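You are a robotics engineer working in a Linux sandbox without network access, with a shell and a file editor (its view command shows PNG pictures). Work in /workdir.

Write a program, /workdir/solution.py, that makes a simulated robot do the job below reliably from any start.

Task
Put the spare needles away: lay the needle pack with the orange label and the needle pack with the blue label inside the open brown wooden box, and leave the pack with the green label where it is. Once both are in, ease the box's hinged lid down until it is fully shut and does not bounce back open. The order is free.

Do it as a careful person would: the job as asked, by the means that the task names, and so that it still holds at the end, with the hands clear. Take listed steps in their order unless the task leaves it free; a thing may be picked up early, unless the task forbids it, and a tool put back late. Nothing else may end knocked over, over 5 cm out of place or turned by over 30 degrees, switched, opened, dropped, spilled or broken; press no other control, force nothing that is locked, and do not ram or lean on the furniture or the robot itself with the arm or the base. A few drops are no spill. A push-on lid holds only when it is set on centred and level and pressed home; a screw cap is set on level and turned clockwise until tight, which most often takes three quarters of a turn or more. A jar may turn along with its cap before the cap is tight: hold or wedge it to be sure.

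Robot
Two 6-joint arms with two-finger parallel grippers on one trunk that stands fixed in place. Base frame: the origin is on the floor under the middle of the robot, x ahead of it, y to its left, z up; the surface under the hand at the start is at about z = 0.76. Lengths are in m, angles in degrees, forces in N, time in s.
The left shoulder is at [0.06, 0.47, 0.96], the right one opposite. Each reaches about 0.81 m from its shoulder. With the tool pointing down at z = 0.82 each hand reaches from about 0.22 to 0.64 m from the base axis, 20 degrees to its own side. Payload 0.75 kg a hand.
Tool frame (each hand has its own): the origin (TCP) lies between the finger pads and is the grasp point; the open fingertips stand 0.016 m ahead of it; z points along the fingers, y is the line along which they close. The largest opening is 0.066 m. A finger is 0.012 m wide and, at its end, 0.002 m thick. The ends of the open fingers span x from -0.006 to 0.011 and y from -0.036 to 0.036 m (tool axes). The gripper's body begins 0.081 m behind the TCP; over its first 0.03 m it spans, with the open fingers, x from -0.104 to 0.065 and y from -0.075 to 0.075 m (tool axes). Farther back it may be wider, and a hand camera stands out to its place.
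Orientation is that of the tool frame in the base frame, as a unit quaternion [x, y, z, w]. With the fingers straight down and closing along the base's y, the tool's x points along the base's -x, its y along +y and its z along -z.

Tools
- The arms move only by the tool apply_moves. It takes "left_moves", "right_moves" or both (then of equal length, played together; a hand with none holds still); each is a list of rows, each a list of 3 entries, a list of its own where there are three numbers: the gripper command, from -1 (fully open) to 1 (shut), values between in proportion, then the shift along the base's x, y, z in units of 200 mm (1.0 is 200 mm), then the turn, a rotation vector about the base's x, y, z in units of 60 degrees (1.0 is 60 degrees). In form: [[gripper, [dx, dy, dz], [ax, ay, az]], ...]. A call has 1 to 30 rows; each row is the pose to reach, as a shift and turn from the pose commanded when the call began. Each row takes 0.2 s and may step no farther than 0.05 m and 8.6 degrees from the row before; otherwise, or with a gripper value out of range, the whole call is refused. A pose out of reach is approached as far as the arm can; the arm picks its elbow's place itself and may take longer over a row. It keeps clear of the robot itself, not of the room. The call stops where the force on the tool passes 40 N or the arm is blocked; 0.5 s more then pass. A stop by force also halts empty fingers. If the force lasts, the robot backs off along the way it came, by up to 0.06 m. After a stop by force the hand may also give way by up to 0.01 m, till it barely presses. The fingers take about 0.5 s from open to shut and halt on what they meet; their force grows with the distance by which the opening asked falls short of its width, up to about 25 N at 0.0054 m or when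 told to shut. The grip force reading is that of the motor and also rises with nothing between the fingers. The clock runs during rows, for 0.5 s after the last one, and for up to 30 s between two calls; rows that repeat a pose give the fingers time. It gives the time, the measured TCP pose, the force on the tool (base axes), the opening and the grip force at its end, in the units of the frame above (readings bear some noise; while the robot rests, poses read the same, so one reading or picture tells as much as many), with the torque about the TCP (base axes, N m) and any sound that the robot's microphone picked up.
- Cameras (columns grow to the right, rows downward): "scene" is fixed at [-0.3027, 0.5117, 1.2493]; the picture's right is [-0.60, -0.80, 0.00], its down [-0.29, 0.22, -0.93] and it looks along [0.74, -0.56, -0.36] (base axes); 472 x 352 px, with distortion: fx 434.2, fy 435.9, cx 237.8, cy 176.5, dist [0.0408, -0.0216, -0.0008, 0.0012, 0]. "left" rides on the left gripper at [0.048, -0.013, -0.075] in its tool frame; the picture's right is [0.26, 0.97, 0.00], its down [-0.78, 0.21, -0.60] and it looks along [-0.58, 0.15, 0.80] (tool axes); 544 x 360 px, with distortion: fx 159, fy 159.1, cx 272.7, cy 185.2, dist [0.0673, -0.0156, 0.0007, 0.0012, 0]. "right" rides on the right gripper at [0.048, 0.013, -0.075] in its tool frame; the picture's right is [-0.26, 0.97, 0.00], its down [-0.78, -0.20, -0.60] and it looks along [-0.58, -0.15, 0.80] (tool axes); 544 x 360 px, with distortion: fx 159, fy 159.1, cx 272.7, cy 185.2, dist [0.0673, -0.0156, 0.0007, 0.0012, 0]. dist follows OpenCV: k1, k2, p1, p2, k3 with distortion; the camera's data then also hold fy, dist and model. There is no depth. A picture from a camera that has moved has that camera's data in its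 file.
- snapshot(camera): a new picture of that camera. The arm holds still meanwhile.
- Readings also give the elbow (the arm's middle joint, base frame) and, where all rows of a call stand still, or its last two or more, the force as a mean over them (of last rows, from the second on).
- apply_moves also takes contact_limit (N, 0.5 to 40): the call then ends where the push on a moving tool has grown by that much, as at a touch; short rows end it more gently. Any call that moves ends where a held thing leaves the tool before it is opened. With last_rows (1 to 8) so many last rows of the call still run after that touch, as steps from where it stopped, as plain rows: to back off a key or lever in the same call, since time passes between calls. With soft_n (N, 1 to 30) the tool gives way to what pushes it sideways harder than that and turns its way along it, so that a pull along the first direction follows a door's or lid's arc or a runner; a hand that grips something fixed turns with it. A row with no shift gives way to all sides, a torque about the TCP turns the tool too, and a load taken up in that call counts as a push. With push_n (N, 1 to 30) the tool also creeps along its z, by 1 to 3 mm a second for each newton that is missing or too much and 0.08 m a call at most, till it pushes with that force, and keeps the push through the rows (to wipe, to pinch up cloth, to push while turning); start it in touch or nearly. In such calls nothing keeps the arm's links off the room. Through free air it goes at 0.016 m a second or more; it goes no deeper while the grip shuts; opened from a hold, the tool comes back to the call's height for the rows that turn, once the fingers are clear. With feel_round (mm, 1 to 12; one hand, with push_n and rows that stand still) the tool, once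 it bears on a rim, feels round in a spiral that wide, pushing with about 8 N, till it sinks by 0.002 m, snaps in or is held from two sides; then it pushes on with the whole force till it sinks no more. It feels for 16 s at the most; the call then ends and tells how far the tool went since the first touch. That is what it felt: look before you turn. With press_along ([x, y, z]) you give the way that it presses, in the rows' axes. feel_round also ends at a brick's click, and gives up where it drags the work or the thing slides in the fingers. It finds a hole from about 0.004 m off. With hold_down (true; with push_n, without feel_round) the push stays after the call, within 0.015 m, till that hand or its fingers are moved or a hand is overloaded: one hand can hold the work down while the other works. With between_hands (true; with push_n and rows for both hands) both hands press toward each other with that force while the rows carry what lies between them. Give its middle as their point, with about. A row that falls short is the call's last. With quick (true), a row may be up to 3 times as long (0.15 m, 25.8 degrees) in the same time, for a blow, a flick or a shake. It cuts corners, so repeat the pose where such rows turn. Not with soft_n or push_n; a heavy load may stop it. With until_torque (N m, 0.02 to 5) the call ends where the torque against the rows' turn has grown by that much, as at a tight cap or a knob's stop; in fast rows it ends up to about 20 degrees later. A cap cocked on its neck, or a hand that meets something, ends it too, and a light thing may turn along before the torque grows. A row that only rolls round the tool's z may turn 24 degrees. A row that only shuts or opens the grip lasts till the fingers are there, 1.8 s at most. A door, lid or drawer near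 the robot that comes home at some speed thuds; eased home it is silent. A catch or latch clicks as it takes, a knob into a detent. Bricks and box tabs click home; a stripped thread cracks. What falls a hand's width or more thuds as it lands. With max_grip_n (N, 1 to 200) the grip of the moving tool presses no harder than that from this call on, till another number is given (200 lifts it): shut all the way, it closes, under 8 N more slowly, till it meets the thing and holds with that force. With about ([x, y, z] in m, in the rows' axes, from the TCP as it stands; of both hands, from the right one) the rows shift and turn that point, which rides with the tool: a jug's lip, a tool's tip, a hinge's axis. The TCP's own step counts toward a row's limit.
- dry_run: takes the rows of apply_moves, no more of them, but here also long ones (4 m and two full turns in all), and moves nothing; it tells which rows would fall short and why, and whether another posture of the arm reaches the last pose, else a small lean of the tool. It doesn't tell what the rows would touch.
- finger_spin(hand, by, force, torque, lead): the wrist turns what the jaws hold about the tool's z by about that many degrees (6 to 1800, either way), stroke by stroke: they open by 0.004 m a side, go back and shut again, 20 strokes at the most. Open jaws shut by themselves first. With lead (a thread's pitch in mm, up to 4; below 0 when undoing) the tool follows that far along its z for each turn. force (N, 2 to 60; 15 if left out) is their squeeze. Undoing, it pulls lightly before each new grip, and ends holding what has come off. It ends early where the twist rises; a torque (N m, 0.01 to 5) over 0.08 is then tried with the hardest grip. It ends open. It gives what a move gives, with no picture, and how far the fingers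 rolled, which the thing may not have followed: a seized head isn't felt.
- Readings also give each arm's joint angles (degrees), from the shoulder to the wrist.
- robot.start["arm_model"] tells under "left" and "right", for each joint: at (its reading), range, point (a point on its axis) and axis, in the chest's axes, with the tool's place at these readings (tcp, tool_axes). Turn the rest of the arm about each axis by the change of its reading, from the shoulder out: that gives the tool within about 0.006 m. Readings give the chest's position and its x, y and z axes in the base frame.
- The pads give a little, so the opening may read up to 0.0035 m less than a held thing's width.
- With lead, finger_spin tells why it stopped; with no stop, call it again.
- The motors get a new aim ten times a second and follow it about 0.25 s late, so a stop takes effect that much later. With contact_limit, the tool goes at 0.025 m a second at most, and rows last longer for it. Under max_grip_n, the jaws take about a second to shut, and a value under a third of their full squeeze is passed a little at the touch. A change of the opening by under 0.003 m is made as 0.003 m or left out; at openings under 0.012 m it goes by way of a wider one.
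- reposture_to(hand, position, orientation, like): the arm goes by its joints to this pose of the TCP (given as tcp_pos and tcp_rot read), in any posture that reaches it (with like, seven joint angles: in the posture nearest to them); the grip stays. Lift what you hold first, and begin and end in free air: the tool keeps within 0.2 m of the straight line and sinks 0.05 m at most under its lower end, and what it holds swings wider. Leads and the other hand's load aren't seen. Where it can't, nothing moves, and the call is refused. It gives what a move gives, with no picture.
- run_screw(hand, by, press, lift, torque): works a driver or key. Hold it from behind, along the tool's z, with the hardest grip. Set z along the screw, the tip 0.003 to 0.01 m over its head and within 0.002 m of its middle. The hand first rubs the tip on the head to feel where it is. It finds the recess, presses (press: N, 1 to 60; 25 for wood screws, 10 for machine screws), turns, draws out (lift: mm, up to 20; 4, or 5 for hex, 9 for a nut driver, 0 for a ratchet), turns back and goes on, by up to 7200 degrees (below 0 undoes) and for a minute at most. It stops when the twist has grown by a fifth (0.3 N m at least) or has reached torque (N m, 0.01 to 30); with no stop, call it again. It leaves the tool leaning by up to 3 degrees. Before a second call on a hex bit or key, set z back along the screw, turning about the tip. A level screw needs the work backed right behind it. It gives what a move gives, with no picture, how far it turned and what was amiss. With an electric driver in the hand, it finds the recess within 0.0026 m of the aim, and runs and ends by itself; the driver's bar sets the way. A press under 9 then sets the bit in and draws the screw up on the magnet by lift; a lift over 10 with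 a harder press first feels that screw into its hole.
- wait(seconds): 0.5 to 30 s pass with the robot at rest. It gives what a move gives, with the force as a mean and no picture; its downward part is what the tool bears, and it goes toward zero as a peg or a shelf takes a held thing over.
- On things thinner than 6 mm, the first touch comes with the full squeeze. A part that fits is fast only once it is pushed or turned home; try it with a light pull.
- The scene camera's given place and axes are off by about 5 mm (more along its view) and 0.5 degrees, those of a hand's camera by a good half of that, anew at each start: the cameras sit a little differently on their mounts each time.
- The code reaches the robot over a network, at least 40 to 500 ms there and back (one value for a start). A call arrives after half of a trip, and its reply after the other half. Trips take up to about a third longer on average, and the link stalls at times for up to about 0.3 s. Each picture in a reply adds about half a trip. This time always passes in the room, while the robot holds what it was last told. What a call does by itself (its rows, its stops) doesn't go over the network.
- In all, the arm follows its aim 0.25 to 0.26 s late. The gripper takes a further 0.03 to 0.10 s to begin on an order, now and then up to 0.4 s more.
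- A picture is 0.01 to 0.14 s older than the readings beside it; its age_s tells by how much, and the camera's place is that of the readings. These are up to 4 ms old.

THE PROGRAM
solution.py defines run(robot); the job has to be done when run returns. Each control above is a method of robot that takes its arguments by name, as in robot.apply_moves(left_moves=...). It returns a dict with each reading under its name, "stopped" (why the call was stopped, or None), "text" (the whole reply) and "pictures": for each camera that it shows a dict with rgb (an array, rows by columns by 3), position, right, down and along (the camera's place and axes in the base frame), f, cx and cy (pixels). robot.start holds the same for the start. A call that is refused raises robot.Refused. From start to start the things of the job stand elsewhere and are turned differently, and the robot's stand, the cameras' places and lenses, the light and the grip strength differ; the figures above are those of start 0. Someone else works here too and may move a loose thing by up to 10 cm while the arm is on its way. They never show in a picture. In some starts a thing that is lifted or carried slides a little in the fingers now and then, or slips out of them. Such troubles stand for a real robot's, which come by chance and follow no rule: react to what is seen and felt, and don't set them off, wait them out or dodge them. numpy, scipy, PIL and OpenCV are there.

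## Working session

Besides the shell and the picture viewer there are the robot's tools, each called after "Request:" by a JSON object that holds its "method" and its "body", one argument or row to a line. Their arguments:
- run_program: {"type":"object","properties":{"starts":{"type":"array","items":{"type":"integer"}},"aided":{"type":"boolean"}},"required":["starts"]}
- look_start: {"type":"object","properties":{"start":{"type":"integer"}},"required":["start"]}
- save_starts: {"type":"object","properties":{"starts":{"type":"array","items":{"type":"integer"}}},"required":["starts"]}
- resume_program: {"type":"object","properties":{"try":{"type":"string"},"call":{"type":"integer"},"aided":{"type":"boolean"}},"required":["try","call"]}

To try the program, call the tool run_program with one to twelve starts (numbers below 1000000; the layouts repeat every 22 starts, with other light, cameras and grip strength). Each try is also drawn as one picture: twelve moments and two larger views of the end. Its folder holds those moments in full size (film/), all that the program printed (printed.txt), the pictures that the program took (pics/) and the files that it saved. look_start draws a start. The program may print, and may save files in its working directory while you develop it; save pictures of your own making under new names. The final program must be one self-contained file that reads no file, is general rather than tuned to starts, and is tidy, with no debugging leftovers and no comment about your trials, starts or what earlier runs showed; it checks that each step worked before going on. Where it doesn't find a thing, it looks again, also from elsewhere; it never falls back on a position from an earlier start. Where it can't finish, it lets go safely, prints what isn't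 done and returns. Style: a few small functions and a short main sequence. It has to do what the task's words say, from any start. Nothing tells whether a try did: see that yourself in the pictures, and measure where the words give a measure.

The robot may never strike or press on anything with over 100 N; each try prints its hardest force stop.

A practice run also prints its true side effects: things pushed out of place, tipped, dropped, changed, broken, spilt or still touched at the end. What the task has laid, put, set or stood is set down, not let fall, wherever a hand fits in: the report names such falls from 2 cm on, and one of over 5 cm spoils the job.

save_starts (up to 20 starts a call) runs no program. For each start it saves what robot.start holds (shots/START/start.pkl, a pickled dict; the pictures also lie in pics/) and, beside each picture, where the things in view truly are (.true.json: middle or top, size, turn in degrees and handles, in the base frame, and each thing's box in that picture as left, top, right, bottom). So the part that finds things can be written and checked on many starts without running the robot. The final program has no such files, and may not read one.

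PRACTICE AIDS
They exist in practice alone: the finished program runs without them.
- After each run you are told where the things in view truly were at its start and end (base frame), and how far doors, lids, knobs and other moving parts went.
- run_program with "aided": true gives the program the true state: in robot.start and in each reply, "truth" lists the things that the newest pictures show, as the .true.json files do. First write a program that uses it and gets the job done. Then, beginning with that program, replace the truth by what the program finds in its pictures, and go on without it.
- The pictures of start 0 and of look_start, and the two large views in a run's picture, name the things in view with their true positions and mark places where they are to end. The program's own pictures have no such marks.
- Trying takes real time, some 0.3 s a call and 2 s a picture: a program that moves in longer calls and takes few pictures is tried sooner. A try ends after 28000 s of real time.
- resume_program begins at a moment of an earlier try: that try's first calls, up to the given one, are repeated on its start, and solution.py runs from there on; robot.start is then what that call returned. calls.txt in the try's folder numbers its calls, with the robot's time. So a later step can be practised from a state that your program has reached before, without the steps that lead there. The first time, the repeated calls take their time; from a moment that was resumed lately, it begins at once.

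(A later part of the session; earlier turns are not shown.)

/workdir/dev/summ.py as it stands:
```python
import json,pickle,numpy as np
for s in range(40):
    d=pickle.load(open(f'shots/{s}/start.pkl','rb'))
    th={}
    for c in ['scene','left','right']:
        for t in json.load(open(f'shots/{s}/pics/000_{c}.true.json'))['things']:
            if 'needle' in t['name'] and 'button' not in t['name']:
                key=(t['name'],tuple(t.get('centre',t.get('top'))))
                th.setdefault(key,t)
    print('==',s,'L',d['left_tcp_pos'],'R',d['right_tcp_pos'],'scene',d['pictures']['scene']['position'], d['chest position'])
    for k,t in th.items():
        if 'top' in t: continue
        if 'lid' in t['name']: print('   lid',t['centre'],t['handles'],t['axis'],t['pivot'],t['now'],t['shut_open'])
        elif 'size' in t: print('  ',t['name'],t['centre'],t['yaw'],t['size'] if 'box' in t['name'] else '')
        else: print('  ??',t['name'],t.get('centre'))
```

```bash
cd /workdir && ls -la . dev runs && cat dev/core0.py
```

```text
.:
total 32
drwxr-xr-x  7 agent agent 4096 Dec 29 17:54 .
drwxr-xr-x 22 root  root  4096 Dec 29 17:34 ..
drwxr-xr-x  2 agent agent 4096 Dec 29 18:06 dev
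drwxr-xr-x  2 agent agent 4096 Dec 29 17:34 pics
drwxr-xr-x  8 agent agent 4096 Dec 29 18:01 runs
drwxr-xr-x 42 agent agent 4096 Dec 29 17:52 shots
-rw-r--r--  1 agent agent 2735 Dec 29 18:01 solution.py
drwxr-xr-x  3 agent agent 4096 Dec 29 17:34 start0

dev:
total 18584
drwxr-xr-x 2 agent agent    4096 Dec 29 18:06 .
drwxr-xr-x 7 agent agent    4096 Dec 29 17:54 ..
-rw-r--r-- 1 agent agent 3099119 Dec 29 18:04 a.png
-rw-r--r-- 1 agent agent 4901397 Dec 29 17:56 b.png
-rw-r--r-- 1 agent agent    1671 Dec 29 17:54 base.py
-rw-r--r-- 1 agent agent    7256 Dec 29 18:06 core0.py
-rw-r--r-- 1 agent agent     786 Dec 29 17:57 err.py
-rw-r--r-- 1 agent agent    1508 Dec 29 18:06 feas.py
-rw-r--r-- 1 agent agent     682 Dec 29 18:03 fr.py
-rw-r--r-- 1 agent agent     694 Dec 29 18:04 fz.py
-rw-r--r-- 1 agent agent    4522 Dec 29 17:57 geo.py
-rw-r--r-- 1 agent agent     761 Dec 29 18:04 grip.py
-rw-r--r-- 1 agent agent    1118 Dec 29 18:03 kin.py
-rw-r--r-- 1 agent agent 2479300 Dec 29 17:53 m_left0.png
-rw-r--r-- 1 agent agent 2569874 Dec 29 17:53 m_right0.png
-rw-r--r-- 1 agent agent 2967718 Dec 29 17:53 m_scene0.png
-rw-r--r-- 1 agent agent 2930014 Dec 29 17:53 m_scene1.png
-rw-r--r-- 1 agent agent     725 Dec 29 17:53 mont.py
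-rw-r--r-- 1 agent agent     810 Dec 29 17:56 mpics.py
-rw-r--r-- 1 agent agent     241 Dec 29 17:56 ov.py
-rw-r--r-- 1 agent agent     873 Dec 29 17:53 summ.py

runs:
total 32
drwxr-xr-x 8 agent agent 4096 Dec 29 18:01 .
drwxr-xr-x 7 agent agent 4096 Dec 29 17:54 ..
drwxr-xr-x 3 agent agent 4096 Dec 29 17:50 002_start1
drwxr-xr-x 4 agent agent 4096 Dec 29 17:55 004_start0
drwxr-xr-x 4 agent agent 4096 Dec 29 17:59 005_start0
drwxr-xr-x 4 agent agent 4096 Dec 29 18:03 006_start0
drwxr-xr-x 4 agent agent 4096 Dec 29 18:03 006_start29
drwxr-xr-x 4 agent agent 4096 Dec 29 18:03 006_start3
import numpy as np, cv2, pickle
from scipy.spatial.transform import Rotation
TABLE = 0.76
TIP = 0.016
def frame(x=0.0, y=0.0, z=0.0, **turns):
    x, y, z, *angles = np.broadcast_arrays(x, y, z, *turns.values())
    pose = np.zeros(x.shape + (4, 4)) + np.eye(4)
    for name, angle in zip(turns, angles):
        i = "xyz".index(name[1]); j, k = (i + 1) % 3, (i + 2) % 3
        turn = np.zeros_like(pose) + np.eye(4)
        turn[..., j, j] = turn[..., k, k] = np.cos(np.radians(angle))
        turn[..., k, j] = np.sin(np.radians(angle)); turn[..., j, k] = -turn[..., k, j]
        pose = pose @ turn
    pose[..., :3, 3] = np.stack([x, y, z], -1)
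    return pose
def carry(pose, points):
    return np.asarray(points) @ np.swapaxes(pose[..., :3, :3], -1, -2) + pose[..., None, :3, 3]
def grid(*axes):
    return [a.ravel() for a in np.meshgrid(*axes, indexing="ij")]
def beads(a, b, n): return np.linspace(a, b, n)
DOWN = frame(ry=180)
def hand_balls(gap):
    parts = [beads([-.05, 0, -.112, .028], [-.08, 0, -.112, .03], 2), [[.045, 0, -.085, .02]], beads([0, 0, -.12, .035], [0, 0, -.21, .035], 4)]
    for s in (-1, 1):
        y = gap / 2
        parts += [beads([.0025 + s * .017, -.06, -.088, .016], [.0025 + s * .017, .06, -.088, .016], 7)]
        for t in (-1, 0, 1):
            parts += [beads([.0025 + t * .002, s * (y + .001), .0135, .0025], [.0025 + t * .021, s * (y + .0105), -.056, .0115], 8)]
    return np.vstack(parts)
def lid_frame(angle): return frame(0, .056, .045, rx=-np.asarray(angle))
def box_solids(box, lid=100):
    s = [(box @ frame(sg * .085, 0, .0225), (.005, .055, .0225)) for sg in (-1, 1)]
    s += [(box @ frame(0, sg * .05, .0225), (.09, .005, .0225)) for sg in (-1, 1)]
    s += [(box @ lid_frame(lid) @ frame(0, -.06, .004), (.09, .06, .004)), (box @ lid_frame(lid) @ frame(0, -.1013, .017), (.008, .008, .009))]
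    return s
def distance(balls, radii, solids):
    least = np.full(balls.shape[:-2], 1.0)
    for pose, half in solids:
        out = np.abs((balls - pose[:3, 3]) @ pose[:3, :3]) - half
        d = np.linalg.norm(np.maximum(out, 0), axis=-1) + np.minimum(out.max(-1), 0) - radii
        least = np.minimum(least, d.min(-1))
    return least
PLAY = np.array([.2, .7, .45, .1, .2, .1])
class Arm:
    def __init__(s, robot, side):
        m = robot.start["arm_model"][side]; pts = np.array(m["point"])
        s.robot, s.side, s.reading = robot, side, robot.start
        s.shoulder = pts[1] + robot.start["chest position"]
        s.upper, s.fore, s.hand = np.linalg.norm(np.diff([pts[1], pts[3], pts[5], m["tcp"]], axis=0), axis=1)
        s.slack = np.zeros(6); s.grip = -1.0
    def read(s):
        T = frame(*s.reading[s.side + "_tcp_pos"]); T[:3, :3] = Rotation.from_quat(s.reading[s.side + "_tcp_rot"]).as_matrix(); return T
    def ik(s, T):
        w = T[..., :3, 3] - s.hand * T[..., :3, 2] - s.shoulder
        d = np.linalg.norm(w, axis=-1); yaw = np.degrees(np.arctan2(w[..., 1], w[..., 0])); rise = np.degrees(np.arcsin(w[..., 2] / d))
        a, b = (np.degrees(np.arccos(np.clip((u * u + d * d - v * v) / (2 * u * d), -1, 1))) for u, v in ((s.upper, s.fore), (s.fore, s.upper)))
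        M = np.swapaxes(frame(rz=yaw, ry=b - rise), -1, -2) @ T @ frame(ry=-90)
        wrist = np.degrees([np.arctan2(M[..., 1, 0], -M[..., 2, 0]), np.arccos(np.clip(M[..., 0, 0], -1, 1)), np.arctan2(M[..., 0, 1], M[..., 0, 2])])
        return np.stack([yaw, 90 - rise - a, a + b, *wrist], -1)
    def links(s, q):
        q = np.moveaxis(q, -1, 0)
        elbow = frame(*s.shoulder, rz=q[0], ry=q[1] - 90) @ frame(s.upper, ry=q[2])
        wrist = elbow @ frame(s.fore, rx=q[3], ry=q[4])
        return elbow, wrist, wrist @ frame(s.hand, rx=q[5], ry=90)
    def fk(s, q): return s.links(q)[2]
    def spare(s, q):
        return np.minimum(q - [-100, -60, 22, -100, 15, -172], [100, 79, 150, 100, 122, 172] - q).min(-1)
    def clearance(s, q, gap, solids):
        elbow, wrist, T = s.links(q); b = hand_balls(gap)
        fore = np.stack([elbow[..., :3, 3] * t + wrist[..., :3, 3] * (1 - t) for t in (.1, .2, .3, .4, .5, .65)], -2)
        return distance(np.concatenate([carry(T, b[:, :3]), fore], -2), np.r_[b[:, 3], [.035] * 6], solids)
    def now(s): return s.ik(s.read())
    def follow(s, path, pace=1.0, hold=1, **opt):
        q = s.now(); steps = []
        for goal in path:
            Ts = s.fk(np.linspace(q, goal, 9))
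            length = np.linalg.norm(np.diff(Ts[:, :3, 3], axis=0), axis=1).sum()
            turn = np.degrees(Rotation.from_matrix(Ts[1:, :3, :3] @ Ts[:-1, :3, :3].swapaxes(1, 2)).magnitude().sum())
            n = int(np.ceil(max(length / .026, turn / 5, .1) / pace))
            steps += list(np.linspace(q, goal, n + 1)[1:]); q = goal
        steps += [q] * hold
        for i in range(0, len(steps), 28):
            q = s.now(); base = s.fk(q + PLAY * s.slack); slack = s.slack; rows = []
            for goal in steps[i:i + 28]:
                slack = np.clip(slack + (goal - q) / .15, -1, 1); q = goal
                aim = s.fk(q + PLAY * slack)
                rows.append([s.grip, list((aim - base)[:3, 3] / .2), list(Rotation.from_matrix(aim[:3, :3] @ base[:3, :3].T).as_rotvec(degrees=True) / 60)])
            s.reading = s.robot.apply_moves(**{s.side + "_moves": rows}, **opt)
            s.slack = np.clip(slack + (q - s.now()) / PLAY, -1, 1)
            if s.reading["stopped"]: return False
        return True
    def route(s, goal, gap, solids, margin=.025):
        rng = np.random.default_rng(0); start = s.now()
        mid = s.fk(start + (goal - start) * rng.uniform(0, 1, (400, 1)))
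        via = frame(*rng.normal([0, 0, .07], [.05, .05, .06], (400, 3)).T) @ mid @ frame(rx=rng.normal(0, 12, 400), ry=rng.normal(0, 12, 400))
        via = np.vstack([(start + goal) / 2, s.ik(via)]); via = via[s.spare(via) > min(0, s.spare(start), s.spare(goal)) - .01]
        qs = np.concatenate([np.linspace(start, via, 12, axis=1)[:, 1:], np.linspace(via, goal, 12, axis=1)[:, 1:]], 1)
        c = np.minimum(s.clearance(qs, gap, solids), margin)
        P = s.fk(qs)[..., :3, 3]
        cost = np.linalg.norm(np.diff(P, axis=1), axis=-1).sum(1) - 30 * c.min(1) - 30 * c.mean(1) + .0005 * np.abs(np.diff(qs, axis=1)).sum((1, 2))
        i = cost.argmin(); return [via[i], goal], c[i].min()
def grasps(pack):
    yaw, pitch = grid([90, -90, 0, 180], np.arange(-40, 41, 10))
    return pack @ frame(rz=yaw, ry=pitch) @ DOWN @ frame(-.0025, 0, -TIP), np.abs(pitch) / 30 + 2 * (yaw % 180 == 0)
def lays(box):
    x, y, yaw, pitch, roll = grid([-.03, .03], [-.008, 0], np.arange(0, 360, 15), np.arange(-30, 31, 10), [-15, -8, 0, 8, 15])
    return box @ frame(x, y, .006, rz=yaw, rx=roll, ry=pitch) @ DOWN @ frame(-.0025, 0, -TIP), np.abs(pitch) / 30 + np.abs(roll) / 12
def swings(box, angles):
    flip, skew, a, b = (v[:, None] for v in grid([0, 180], np.arange(-45, 46, 15), np.arange(0, 51, 10), np.arange(-30, 41, 10)))
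    share = angles / 100
    lean = a * share + b * (1 - share) - angles
    T = box @ lid_frame(angles) @ frame(0, -.1013, .0217) @ frame(rz=90 + skew, ry=lean) @ frame(rz=flip + 180) @ DOWN @ frame(-.0025, 0, -.008)
    return T, (np.abs(skew) / 30 + np.abs(a - 30) / 40 + np.abs(b) / 30 + flip / 180)[:, 0], (flip, skew, a, b)
```

```bash
cd /workdir && cat dev/geo.py dev/mpics.py dev/feas.py && cat shots/0/pics/000_scene.true.json | head -c 3000
```

```text
import numpy as np, cv2, pickle, json
from scipy.spatial.transform import Rotation as Rot
from scipy.optimize import least_squares
def rz(a): return Rot.from_euler('z', a, degrees=True).as_matrix()
def rv(v): return Rot.from_rotvec(v, degrees=True).as_matrix()
class Cam:
    def __init__(s,p):
        s.rgb=p['rgb']; s.pos=np.array(p['position'],float)
        s.R=Rot.from_matrix(np.array([p['right'],p['down'],p['along']],float).T).as_matrix()
        s.f=np.array([p['f'],p.get('fy',p['f'])]); s.c=np.array([p['cx'],p['cy']]); s.dist=np.array(p['dist'],float)
    def proj(s,P,pos=None,R=None):
        pos=s.pos if pos is None else pos; R=s.R if R is None else R
        q=(np.asarray(P)-pos)@R
        z=np.maximum(q[...,2],1e-3); x=q[...,0]/z; y=q[...,1]/z
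        k1,k2,p1,p2,k3=s.dist; r2=x*x+y*y; rr=np.minimum(r2,4.5)
        g=1+k1*rr+k2*rr*rr
        return np.stack([x*g+2*p1*x*y+p2*(r2+2*x*x), y*g+p1*(r2+2*y*y)+2*p2*x*y],-1)*s.f+s.c
def rect(hx,hy,z): return np.array([[hx,hy,z],[-hx,hy,z],[-hx,-hy,z],[hx,-hy,z]])
def loop(r): return [(r[i],r[(i+1)%4]) for i in range(4)]
def lidpt(x,u,n,ang=100):
    a=np.radians(ang); return np.array([x,0.056-u*np.cos(a)+n*np.sin(a),0.045+u*np.sin(a)+n*np.cos(a)])
def box_edges():
    E=loop(rect(.09,.055,.045))+loop(rect(.08,.045,.045))+loop(rect(.08,.045,.006))+loop(rect(.09,.055,0))
    for n in (0,0.008):
        E+=loop([lidpt(.09,0.001,n),lidpt(-.09,0.001,n),lidpt(-.09,.12,n),lidpt(.09,.12,n)])
    E+=[(lidpt(0,.1013,0.008),lidpt(0,.1013,.0217))]
    return E
def pack_edges(): return loop(rect(.018,.028,.006))+[(np.array([-.018,.01,.006]),np.array([.018,.01,.006]))]
def world_edges(truth):
    out=[]
    for t in truth:
        if t['name']=='needle pack': E=pack_edges()
        elif t['name']=='needle box' and 'centre' in t: E=box_edges()
        elif 'own_corners' in t and 'swatch' in t['name']:
            out+=loop(np.array(t['own_corners'])); continue
        else: continue
        c=np.array(t['centre'],float); c[2]=0.76; R=rz(t['yaw'])
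        out+=[(R@a+c,R@b+c) for a,b in E]
    return out
def draw(cam,edges,sc=2,pos=None,R=None,im=None,col=(0,255,255),gam=0.7):
    if im is None: im=cv2.resize((255*(cam.rgb[:,:,::-1]/255.)**gam).astype(np.uint8),None,fx=sc,fy=sc,interpolation=cv2.INTER_CUBIC)
    for a,b in edges:
        P=np.linspace(a,b,12)
        if (((P-cam.pos)@cam.R)[:,2]<0.01).any(): continue
        uv=(cam.proj(P,pos,R)+0.5)*sc-0.5
        if np.abs(uv).max()>1e4: continue
        cv2.polylines(im,[np.int32(uv*16)],False,col,1,cv2.LINE_AA,4)
    return im
def grid(ims,cols):
    h=max(i.shape[0] for i in ims); w=max(i.shape[1] for i in ims)
    ims=[cv2.copyMakeBorder(i,0,h-i.shape[0],0,w-i.shape[1],0) for i in ims]
    while len(ims)%cols: ims.append(ims[0]*0)
    return np.vstack([np.hstack(ims[i:i+cols]) for i in range(0,len(ims),cols)])
def truth_of(s):
    th={}
    for c in ['scene','left','right']:
        for t in json.load(open(f'/workdir/shots/{s}/pics/000_{c}.true.json'))['things']:
            th.setdefault((t['name'],tuple(t.get('centre',t.get('top')))),t)
    return list(th.values())
def corners_of(t):
    if 'own_corners' in t:
        return np.array(t['own_corners']) if 'swatch' in t['name'] else None
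    if t['name'] in('needle pack','needle box') and 'centre' in t and t.get('tilt',0)==0:
        s=np.array(t['size'])/2
        P=np.array([[a,b,c] for a in(-1,1) for b in(-1,1) for c in(-1,1)])*s
        c=np.array(t['centre'],float); c[2]=np.mean(t['foot_top_z'])
        return P@rz(t['yaw']).T+c
def true_pose(cam,truth,tcp):
    obs=[(corners_of(t),np.array(t['box'],float)) for t in truth if 'box' in t and corners_of(t) is not None]
    def res(x):
        Q=rv(x[3:]); R=Q@cam.R; pos=tcp+x[:3]/1000+Q@(cam.pos-tcp); out=[x[:3]/30,x[3:]/20]
        for P,b in obs:
            uv=cam.proj(P,pos,R); e=np.r_[uv.min(0),uv.max(0)]-b
            ok=(np.abs(b-[272,180,272,180])<[290,200,290,200])
            out.append(e*ok/0.6)
        return np.concatenate(out)
    r=least_squares(res,np.zeros(6),loss='soft_l1')
    cov=np.linalg.inv(r.jac.T@r.jac)
    return r.x,np.sqrt(np.diag(cov)),len(obs),np.sqrt(np.mean(r.fun**2))
MOUNT={'left':np.array([.048,-.013,-.075]),'right':np.array([.048,.013,-.075])}
AX={'left':Rot.from_matrix(np.array([[.26,.97,0],[-.78,.21,-.6],[-.58,.15,.8]]).T).as_matrix(),'right':Rot.from_matrix(np.array([[-.26,.97,0],[-.78,-.2,-.6],[-.58,-.15,.8]]).T).as_matrix()}
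def tcp_of(cam,side):
    Rt=cam.R@AX[side].T; return cam.pos-Rt@MOUNT[side],Rt
import sys,glob,cv2,numpy as np,os
run=sys.argv[1]; out=sys.argv[2]; pat=sys.argv[3:] 
fs=sorted(glob.glob(f'{run}/pics/*.png'))
cols=3; sc=1
sel=[]
for p in pat:
    if p.startswith('c='): cols=int(p[2:])
    elif p.startswith('s='): sc=float(p[2:])
    elif ':' in p: a,b=p.split(':'); sel+= fs[int(a):int(b)]
    else: sel+=[f for f in fs if p in os.path.basename(f)]
sel=sel or fs
ims=[]
for f in sel:
    im=cv2.imread(f); c=np.zeros((360,544,3),np.uint8); h,w=min(360,im.shape[0]),min(544,im.shape[1]); c[:h,:w]=im[:h,:w]
    c=cv2.resize(c,None,fx=sc,fy=sc,interpolation=cv2.INTER_CUBIC)
    cv2.putText(c,os.path.basename(f)[:-4],(5,20),0,0.6,(0,255,255),2); ims.append(c)
while len(ims)%cols: ims.append(ims[0]*0)
cv2.imwrite(out,np.vstack([np.hstack(ims[i:i+cols]) for i in range(0,len(ims),cols)]))
from core0 import *
import geo
class Fake: pass
for s in range(22):
    rb=Fake(); rb.start=pickle.load(open(f'shots/{s}/start.pkl','rb'))
    th=geo.truth_of(s)+geo.truth_of(s+22 if s<18 else s)
    b=[t for t in th if t['name']=='needle box' and 'centre' in t][0]; box=frame(*b['centre'][:2],TABLE,rz=b['yaw'])
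    packs=[t for t in geo.truth_of(s) if t['name']=='needle pack']
    sol=box_solids(box); line=f'{s:2d} '
    for side in('left','right'):
        A=Arm(rb,side)
        def best(T,cost,gap,sol,need=.008):
            q=A.ik(T); sp=A.spare(q); c=A.clearance(q,gap,sol)
            if sp.ndim>1: sp=sp.min(1); c=c.min(1)
            tot=cost+np.maximum(0,10-sp)/5+np.maximum(0,.015-c)/.005+99*((sp<0)|(c<need)); i=tot.argmin()
            return (f'{tot[i]:4.1f}' if tot[i]<50 else '  --'),i
        line+=f' | {side[0]} packs '+' '.join(best(*grasps(frame(*t['centre'][:2],TABLE,rz=t['yaw'])),.054,sol)[0] for t in sorted(packs,key=lambda t:t['centre'][1])[1:])
        T,c=lays(box); T=np.stack([T,frame(z=.06)@T],1)
        line+=' lay '+best(T,c,.046,sol)[0]
        ang=np.array([100,75,50,25,0.]); T,c,par=swings(box,ang)
        q=A.ik(T); sp=A.spare(q).min(1); cl=np.min([A.clearance(q[:,k],.014,box_solids(box,ang[k])[:5]) for k in range(5)],0)
        tot=c+np.maximum(0,10-sp)/5+np.maximum(0,.007-cl)/.002+99*((sp<0)|(cl<0.002)); i=tot.argmin()
        line+=' lid '+(f'{tot[i]:4.1f} {[int(p[i,0]) for p in par]} {cl[i]*1000:.0f}' if tot[i]<50 else '  --').ljust(28)
    print(line)
{"time_s": 0.0, "things": [{"name": "needle pack", "centre": [0.317, -0.122, 0.763], "size": [0.036, 0.056, 0.006], "yaw": -21.0, "tilt": 0, "foot_top_z": [0.76, 0.766], "box": [282, 229, 311, 242]}, {"name": "needle box", "top": [0.38, 0.077, 0.766], "size": [0.16, 0.09], "yaw": 165.0}, {"name": "needle pack", "centre": [0.355, 0.206, 0.763], "size": [0.036, 0.056, 0.006], "yaw": 127.0, "tilt": 0, "foot_top_z": [0.76, 0.766], "box": [142, 270, 176, 287]}, {"name": "needle box lid", "centre": [0.361, 0.009, 0.864], "handles": [[0.355, -0.014, 0.901]], "moves": "turns", "axis": [0.96, -0.26, 0.0], "pivot":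 [0.365, 0.023, 0.805], "now": 100.0, "shut_open": [0.0, 100.0], "box": [219, 163, 263, 248]}, {"name": "needle box", "centre": [0.38, 0.077, 0.782], "size": [0.18, 0.11, 0.045], "yaw": 165.0, "tilt": 0, "foot_top_z": [0.76, 0.805], "box": [171, 213, 248, 281]}, {"name": "needle pack", "centre": [0.385, -0.252, 0.763], "size": [0.036, 0.056, 0.006], "yaw": -90.0, "tilt": 0, "foot_top_z": [0.76, 0.766], "box": [302, 204, 327, 217]}, {"name": "fabric offcut", "centre": [0.595, 0.322, 0.761], "corners": [[0.643, 0.313, 0.761], [0.638, 0.338, 0.761], [0.547, 0.332, 0.761], [0.551, 0.308, 0.761]], "top_z": 0.763, "own_corners": [[0.547, 0.332, 0.761], [0.551, 0.308, 0.761], [0.643, 0.313, 0.761], [0.638, 0.338, 0.761]], "lies_open": 1.0, "box": [47, 238, 73, 258]}, {"name": "fabric offcut", "centre": [0.594, 0.361, 0.761], "corners": [[0.64, 0.365, 0.761], [0.55, 0.383, 0.761], [0.548, 0.359, 0.761], [0.638, 0.341, 0.761]], "top_z": 0.763, "own_corners": [[0.55, 0.383, 0.761], [0.548, 0.359, 0.761], [0.638, 0.341, 0.761], [0.64, 0.365, 0.761]], "lies_open": 1.0}, {"name": "jersey swatch", "centre": [0.59, 0.244, 0.76], "corners": [[0.654, 0.204, 0.76], [0.65, 0.288, 0.76], [0.525, 0.285, 0.76], [0.529, 0.2, 0.76]], "top_z": 0.76, "own_corners": [[0.525, 0.285, 0.76], [0.529, 0.2, 0.76], [0.654, 0.204, 0.76], [0.65, 0.288, 0.76]], "lies_open": 1.0, "box": [68, 222, 125, 255]}, {"name": "woven swatch", "centre": [0.59, 0.019, 0.761], "corners": [[0.655, -0.02, 0.761], [0.649, 0.064, 0.761], [0.524, 0.059, 0.761], [0.53, -0.026, 0.761]], "top_z": 0.761, "own_corners": [[0.524, 0.059, 0.761], [0.53, -0.026, 0.761], [0.655, -0.02, 0.761], [0.649, 0.064, 0.761]], "lies_open": 1.0, "box": [155, 200, 207, 220]}, {"name": "woven swatch", "centre": [0.595, 0.134, 0.761], "corners": [[0.66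, 0.169, 0.761], [0.536, 0.183, 0.761], [0.529, 0.099, 0.761], [0.653, 0.085, 0.761]], "top_z": 0.761, "own_corners": [[0.536, 0.183, 0.761], [0.529, 0.099, 0.761], [0.653, 0.085, 0.761], [0.66, 0.169, 0.761]], "lies_open": 1.0, "box": [115, 209, 166, 238]}, {"name": "tailors chalk", "centre": [0.702, 0.296, 0.763], "size": [0.041, 0.038, 0.007], "yaw": -60.0, "tilt": 0, "foot_top_z": [0.76, 0.767], "box": [50, 221, 69, 230]}, {"name": "tailors chalk", "centre": [0.703, 0.235, 0.763], "size": [0.041, 0.038, 0.007], "yaw": -90.0, "tilt": 0, "foot_top_z": [0.76, 0.767], "box": [7
```

View /workdir/start0/pics/000_scene.png

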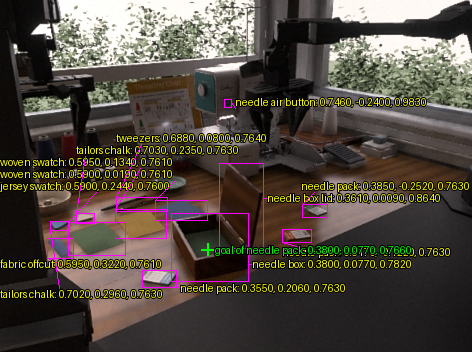

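```bash
cd /workdir && python3 dev/mpics.py runs/004_start0 dev/a.png 0:18 c=4 s=0.9 && python3 dev/feas.py && python3 dev/summ.py | head -50
```

```text
 0  | l packs  3.7  0.0 lay  0.6 lid  2.7 [0, 30, 30, 0] 5        | r packs  0.3   -- lay   -- lid  1.9 [0, 0, 30, 30] 5       
 1  | l packs  0.3  0.0 lay  0.6 lid  0.8 [0, 0, 30, 0] 5         | r packs  0.0   -- lay  0.8 lid   --                        
 2  | l packs  0.8  0.0 lay  0.6 lid  0.8 [0, 0, 30, 0] 5         | r packs  0.0   -- lay   -- lid   --                        
 3  | l packs  3.8  0.0 lay  0.6 lid  1.1 [0, 0, 30, 10] 5        | r packs  0.0   -- lay   -- lid   --                        
 4  | l packs   --  0.0 lay   -- lid  1.8 [0, 0, 30, 30] 5        | r packs  0.0  3.0 lay  0.6 lid  1.8 [0, -30, 30, 0] 5      
 5  | l packs   --   -- lay   -- lid   --                         | r packs  0.0  3.3 lay   -- lid  1.5 [0, 0, 30, 20] 5       
 6  | l packs   --  0.0 lay  1.7 lid   --                         | r packs  0.0   -- lay  0.6 lid  0.8 [0, 0, 30, 0] 5        
 7  | l packs   --  0.0 lay  0.6 lid   --                         | r packs  0.0   -- lay  0.6 lid  1.3 [0, 15, 30, 0] 5       
 8  | l packs   --  0.0 lay  0.6 lid  1.1 [0, 0, 30, 10] 5        | r packs  0.0   -- lay  0.9 lid   --                        
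 9  | l packs  0.8  0.0 lay  0.6 lid  0.8 [0, 0, 30, 0] 5         | r packs  0.0   -- lay  0.8 lid   --                        
10  | l packs   --  0.0 lay  0.6 lid  0.8 [0, 0, 30, 0] 5         | r packs  0.0   -- lay  0.6 lid  1.8 [0, -30, 30, 0] 5      
11  | l packs  1.9  0.5 lay  0.6 lid  0.8 [0, 0, 30, 0] 5         | r packs  0.0   -- lay  1.8 lid   --                        
12  | l packs   --  0.3 lay   -- lid  1.8 [0, 0, 30, 30] 5        | r packs  0.0   -- lay  0.6 lid   --                        
13  | l packs   --  0.0 lay  0.6 lid  0.8 [0, 0, 30, 0] 5         | r packs  0.0   -- lay  0.8 lid   --                        
14  | l packs   --  0.0 lay   -- lid  5.9 [180, -15, 50, 40] 5    | r packs  1.0   -- lay  0.6 lid  0.8 [0, 0, 30, 0] 5        
15  | l packs   --  0.0 lay  1.1 lid   --                         | r packs  0.7   -- lay  0.6 lid  1.5 [0, 0, 30, 20] 5       
16  | l packs   --  0.0 lay  1.1 lid  2.8 [180, 0, 20, 0] 4       | r packs  0.0   -- lay   -- lid   --                        
17  | l packs  3.0  0.0 lay  0.6 lid  0.8 [0, 0, 30, 0] 5         | r packs  0.0   -- lay   -- lid   --                        
18  | l packs   --  0.0 lay  0.6 lid  3.3 [180, -45, 30, 0] 5     | r packs  0.0   -- lay  1.0 lid   --                        
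19  | l packs   --  0.0 lay  0.6 lid   --                         | r packs  0.0   -- lay  0.6 lid  1.5 [0, 0, 30, 20] 5       
20  | l packs  2.6  0.0 lay  0.6 lid  0.8 [0, 0, 30, 0] 5         | r packs  0.0   -- lay   -- lid  5.9 [180, 15, 50, 40] 5    
21  | l packs   --  0.0 lay   -- lid   --                         | r packs  0.0  2.7 lay  0.6 lid  0.8 [0, 0, 30, 0] 5        
== 0 L [0.436, 0.3343, 1.0409] R [0.3424, -0.0877, 1.0056] scene [-0.3027  0.5117  1.2493] [-0.0001, -0.0, 0.9599]
   needle pack [0.317, -0.122, 0.763] -21.0 
   needle pack [0.355, 0.206, 0.763] 127.0 
   lid [0.361, 0.009, 0.864] [[0.355, -0.014, 0.901]] [0.96, -0.26, 0.0] [0.365, 0.023, 0.805] 100.0 [0.0, 100.0]
   needle box [0.38, 0.077, 0.782] 165.0 [0.18, 0.11, 0.045]
   needle pack [0.385, -0.252, 0.763] -90.0 
== 1 L [0.354, 0.2236, 1.0427] R [0.3522, -0.0314, 1.0056] scene [0.9093 0.4564 1.1739] [0.0, -0.0001, 0.9599]
   needle pack [0.299, -0.063, 0.763] 27.0 
   needle pack [0.376, 0.326, 0.763] 170.0 
   lid [0.352, 0.133, 0.864] [[0.349, 0.157, 0.901]] [-0.99, -0.11, 0.0] [0.354, 0.119, 0.805] 100.0 [0.0, 100.0]
   needle box [0.36, 0.063, 0.782] 7.0 [0.18, 0.11, 0.045]
   needle pack [0.335, -0.142, 0.763] -90.0 
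  ?? needle bar [0.721, -0.138, 0.927]
== 2 L [0.3952, 0.4138, 1.0487] R [0.2892, 0.0099, 1.0046] scene [0.8078 0.5913 1.239 ] [-0.0, -0.0001, 0.9602]
   needle pack [0.377, -0.021, 0.763] 137.0 
   needle pack [0.445, 0.27, 0.763] 75.0 
   lid [0.236, 0.138, 0.864] [[0.212, 0.141, 0.901]] [-0.11, -0.99, 0.0] [0.25, 0.136, 0.805] 100.0 [0.0, 100.0]
   needle box [0.306, 0.13, 0.782] 83.0 [0.18, 0.11, 0.045]
   needle pack [0.335, -0.167, 0.763] -90.0 
== 3 L [0.3393, 0.2454, 1.0816] R [0.2791, -0.0788, 1.0503] scene [0.9736 0.4882 1.2249] [-0.0002, 0.0, 0.96]
   needle pack [0.363, -0.139, 0.763] 113.0 
   needle pack [0.308, 0.371, 0.763] -169.0 
   lid [0.432, 0.126, 0.864] [[0.432, 0.15, 0.901]] [-1.0, 0.0, 0.0] [0.432, 0.111, 0.805] 100.0 [0.0, 100.0]
   needle pack [0.317, -0.2, 0.763] -90.0 
   needle box [0.432, 0.055, 0.782] 0.0 [0.18, 0.11, 0.045]
== 4 L [0.346, 0.0773, 1.006] R [0.3102, -0.1716, 1.0943] scene [0.8958 0.457  1.0826] [-0.0, -0.0, 0.96]
   needle pack [0.435, -0.225, 0.763] -109.0 
   needle pack [0.355, 0.162, 0.763] 149.0 
   lid [0.344, -0.007, 0.864] [[0.335, 0.016, 0.901]] [-0.93, -0.37, 0.0] [0.349, -0.02, 0.805] 100.0 [0.0, 100.0]
   needle box [0.37, -0.072, 0.782] 22.0 [0.18, 0.11, 0.045]
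   needle pack [0.385, -0.326, 0.763] -90.0 
== 5 L [0.3957, 0.4701, 1.0507] R [0.2546, -0.3724, 1.0563] scene [1.039  0.7007 1.2207] [0.0001, 0.0002, 0.9602]
   needle pack [0.444, -0.566, 0.763] -102.0 
   needle pack [0.675, -0.22, 0.763] -6.0 
   lid [0.599, -0.458, 0.864] [[0.58, -0.473, 0.901]] [0.61, -0.79, 0.0] [0.611, -0.449, 0.805] 100.0 [0.0, 100.0]
   needle pack [0.39, -0.649, 0.763] -135.0 
== 6 L [0.3314, 0.125, 1.0325] R [0.3153, -0.1613, 1.0946] scene [-0.3461 -0.4911  1.1918] [0.0001, 0.0001, 0.96]
   needle pack [0.439, -0.217, 0.763] 146.0 
   needle pack [0.384, 0.222, 0.763] 30.0 
   lid [0.379, -0.112, 0.864] [[0.392, -0.132, 0.901]] [0.84, 0.55, 0.0] [0.371, -0.1, 0.805] 100.0 [0.0, 100.0]
   needle box [0.34, -0.053, 0.782] -147.0 [0.18, 0.11, 0.045]
   needle pack [0.335, -0.316, 0.763] -90.0 
== 7 L [0.2745, 0.0947, 1.0619] R [0.3235, -0.1448, 1.0298] scene [0.5325 1.0848 1.292 ] [0.0001, -0.0001, 0.9601]
   needle pack [0.473, -0.202, 0.763] 55.0 
   needle pack [0.48, 0.18, 0.763] -153.0 
   lid [0.387, -0.054, 0.864] [[0.409, -0.062, 0.901]] [0.34, 0.94, 0.0] [0.373, -0.049, 0.805] 100.0 [0.0, 100.0]
   needle box [0.32, -0.03, 0.782] -110.0 [0.18, 0.11, 0.045]
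   needle pack [0.385, -0.275, 0.763] -90.0 
== 8 L [0.2611, 0.1265, 1.0933] R [0.2622, -0.1225, 1.0698] scene [-0.1848 -0.5282  1.2316] [-0.0001, 0.0001, 0.96]
   needle pack [0.423, -0.165, 0.763] 52.0 Traceback (most recent call last):
  File "/workdir/dev/summ.py", line 14, in <module>
    elif 'size' in t: print('  ',t['name'],t['centre'],t['yaw'],t['size'] if 'box' in t['name'] else '')
                      ~~~~~^^^^^^^^^^^^^^^^^^^^^^^^^^^^^^^^^^^^^^^^^^^^^^^^^^^^^^^^^^^^^^^^^^^^^^^^^^^^^
BrokenPipeError: [Errno 32] Broken pipe
```

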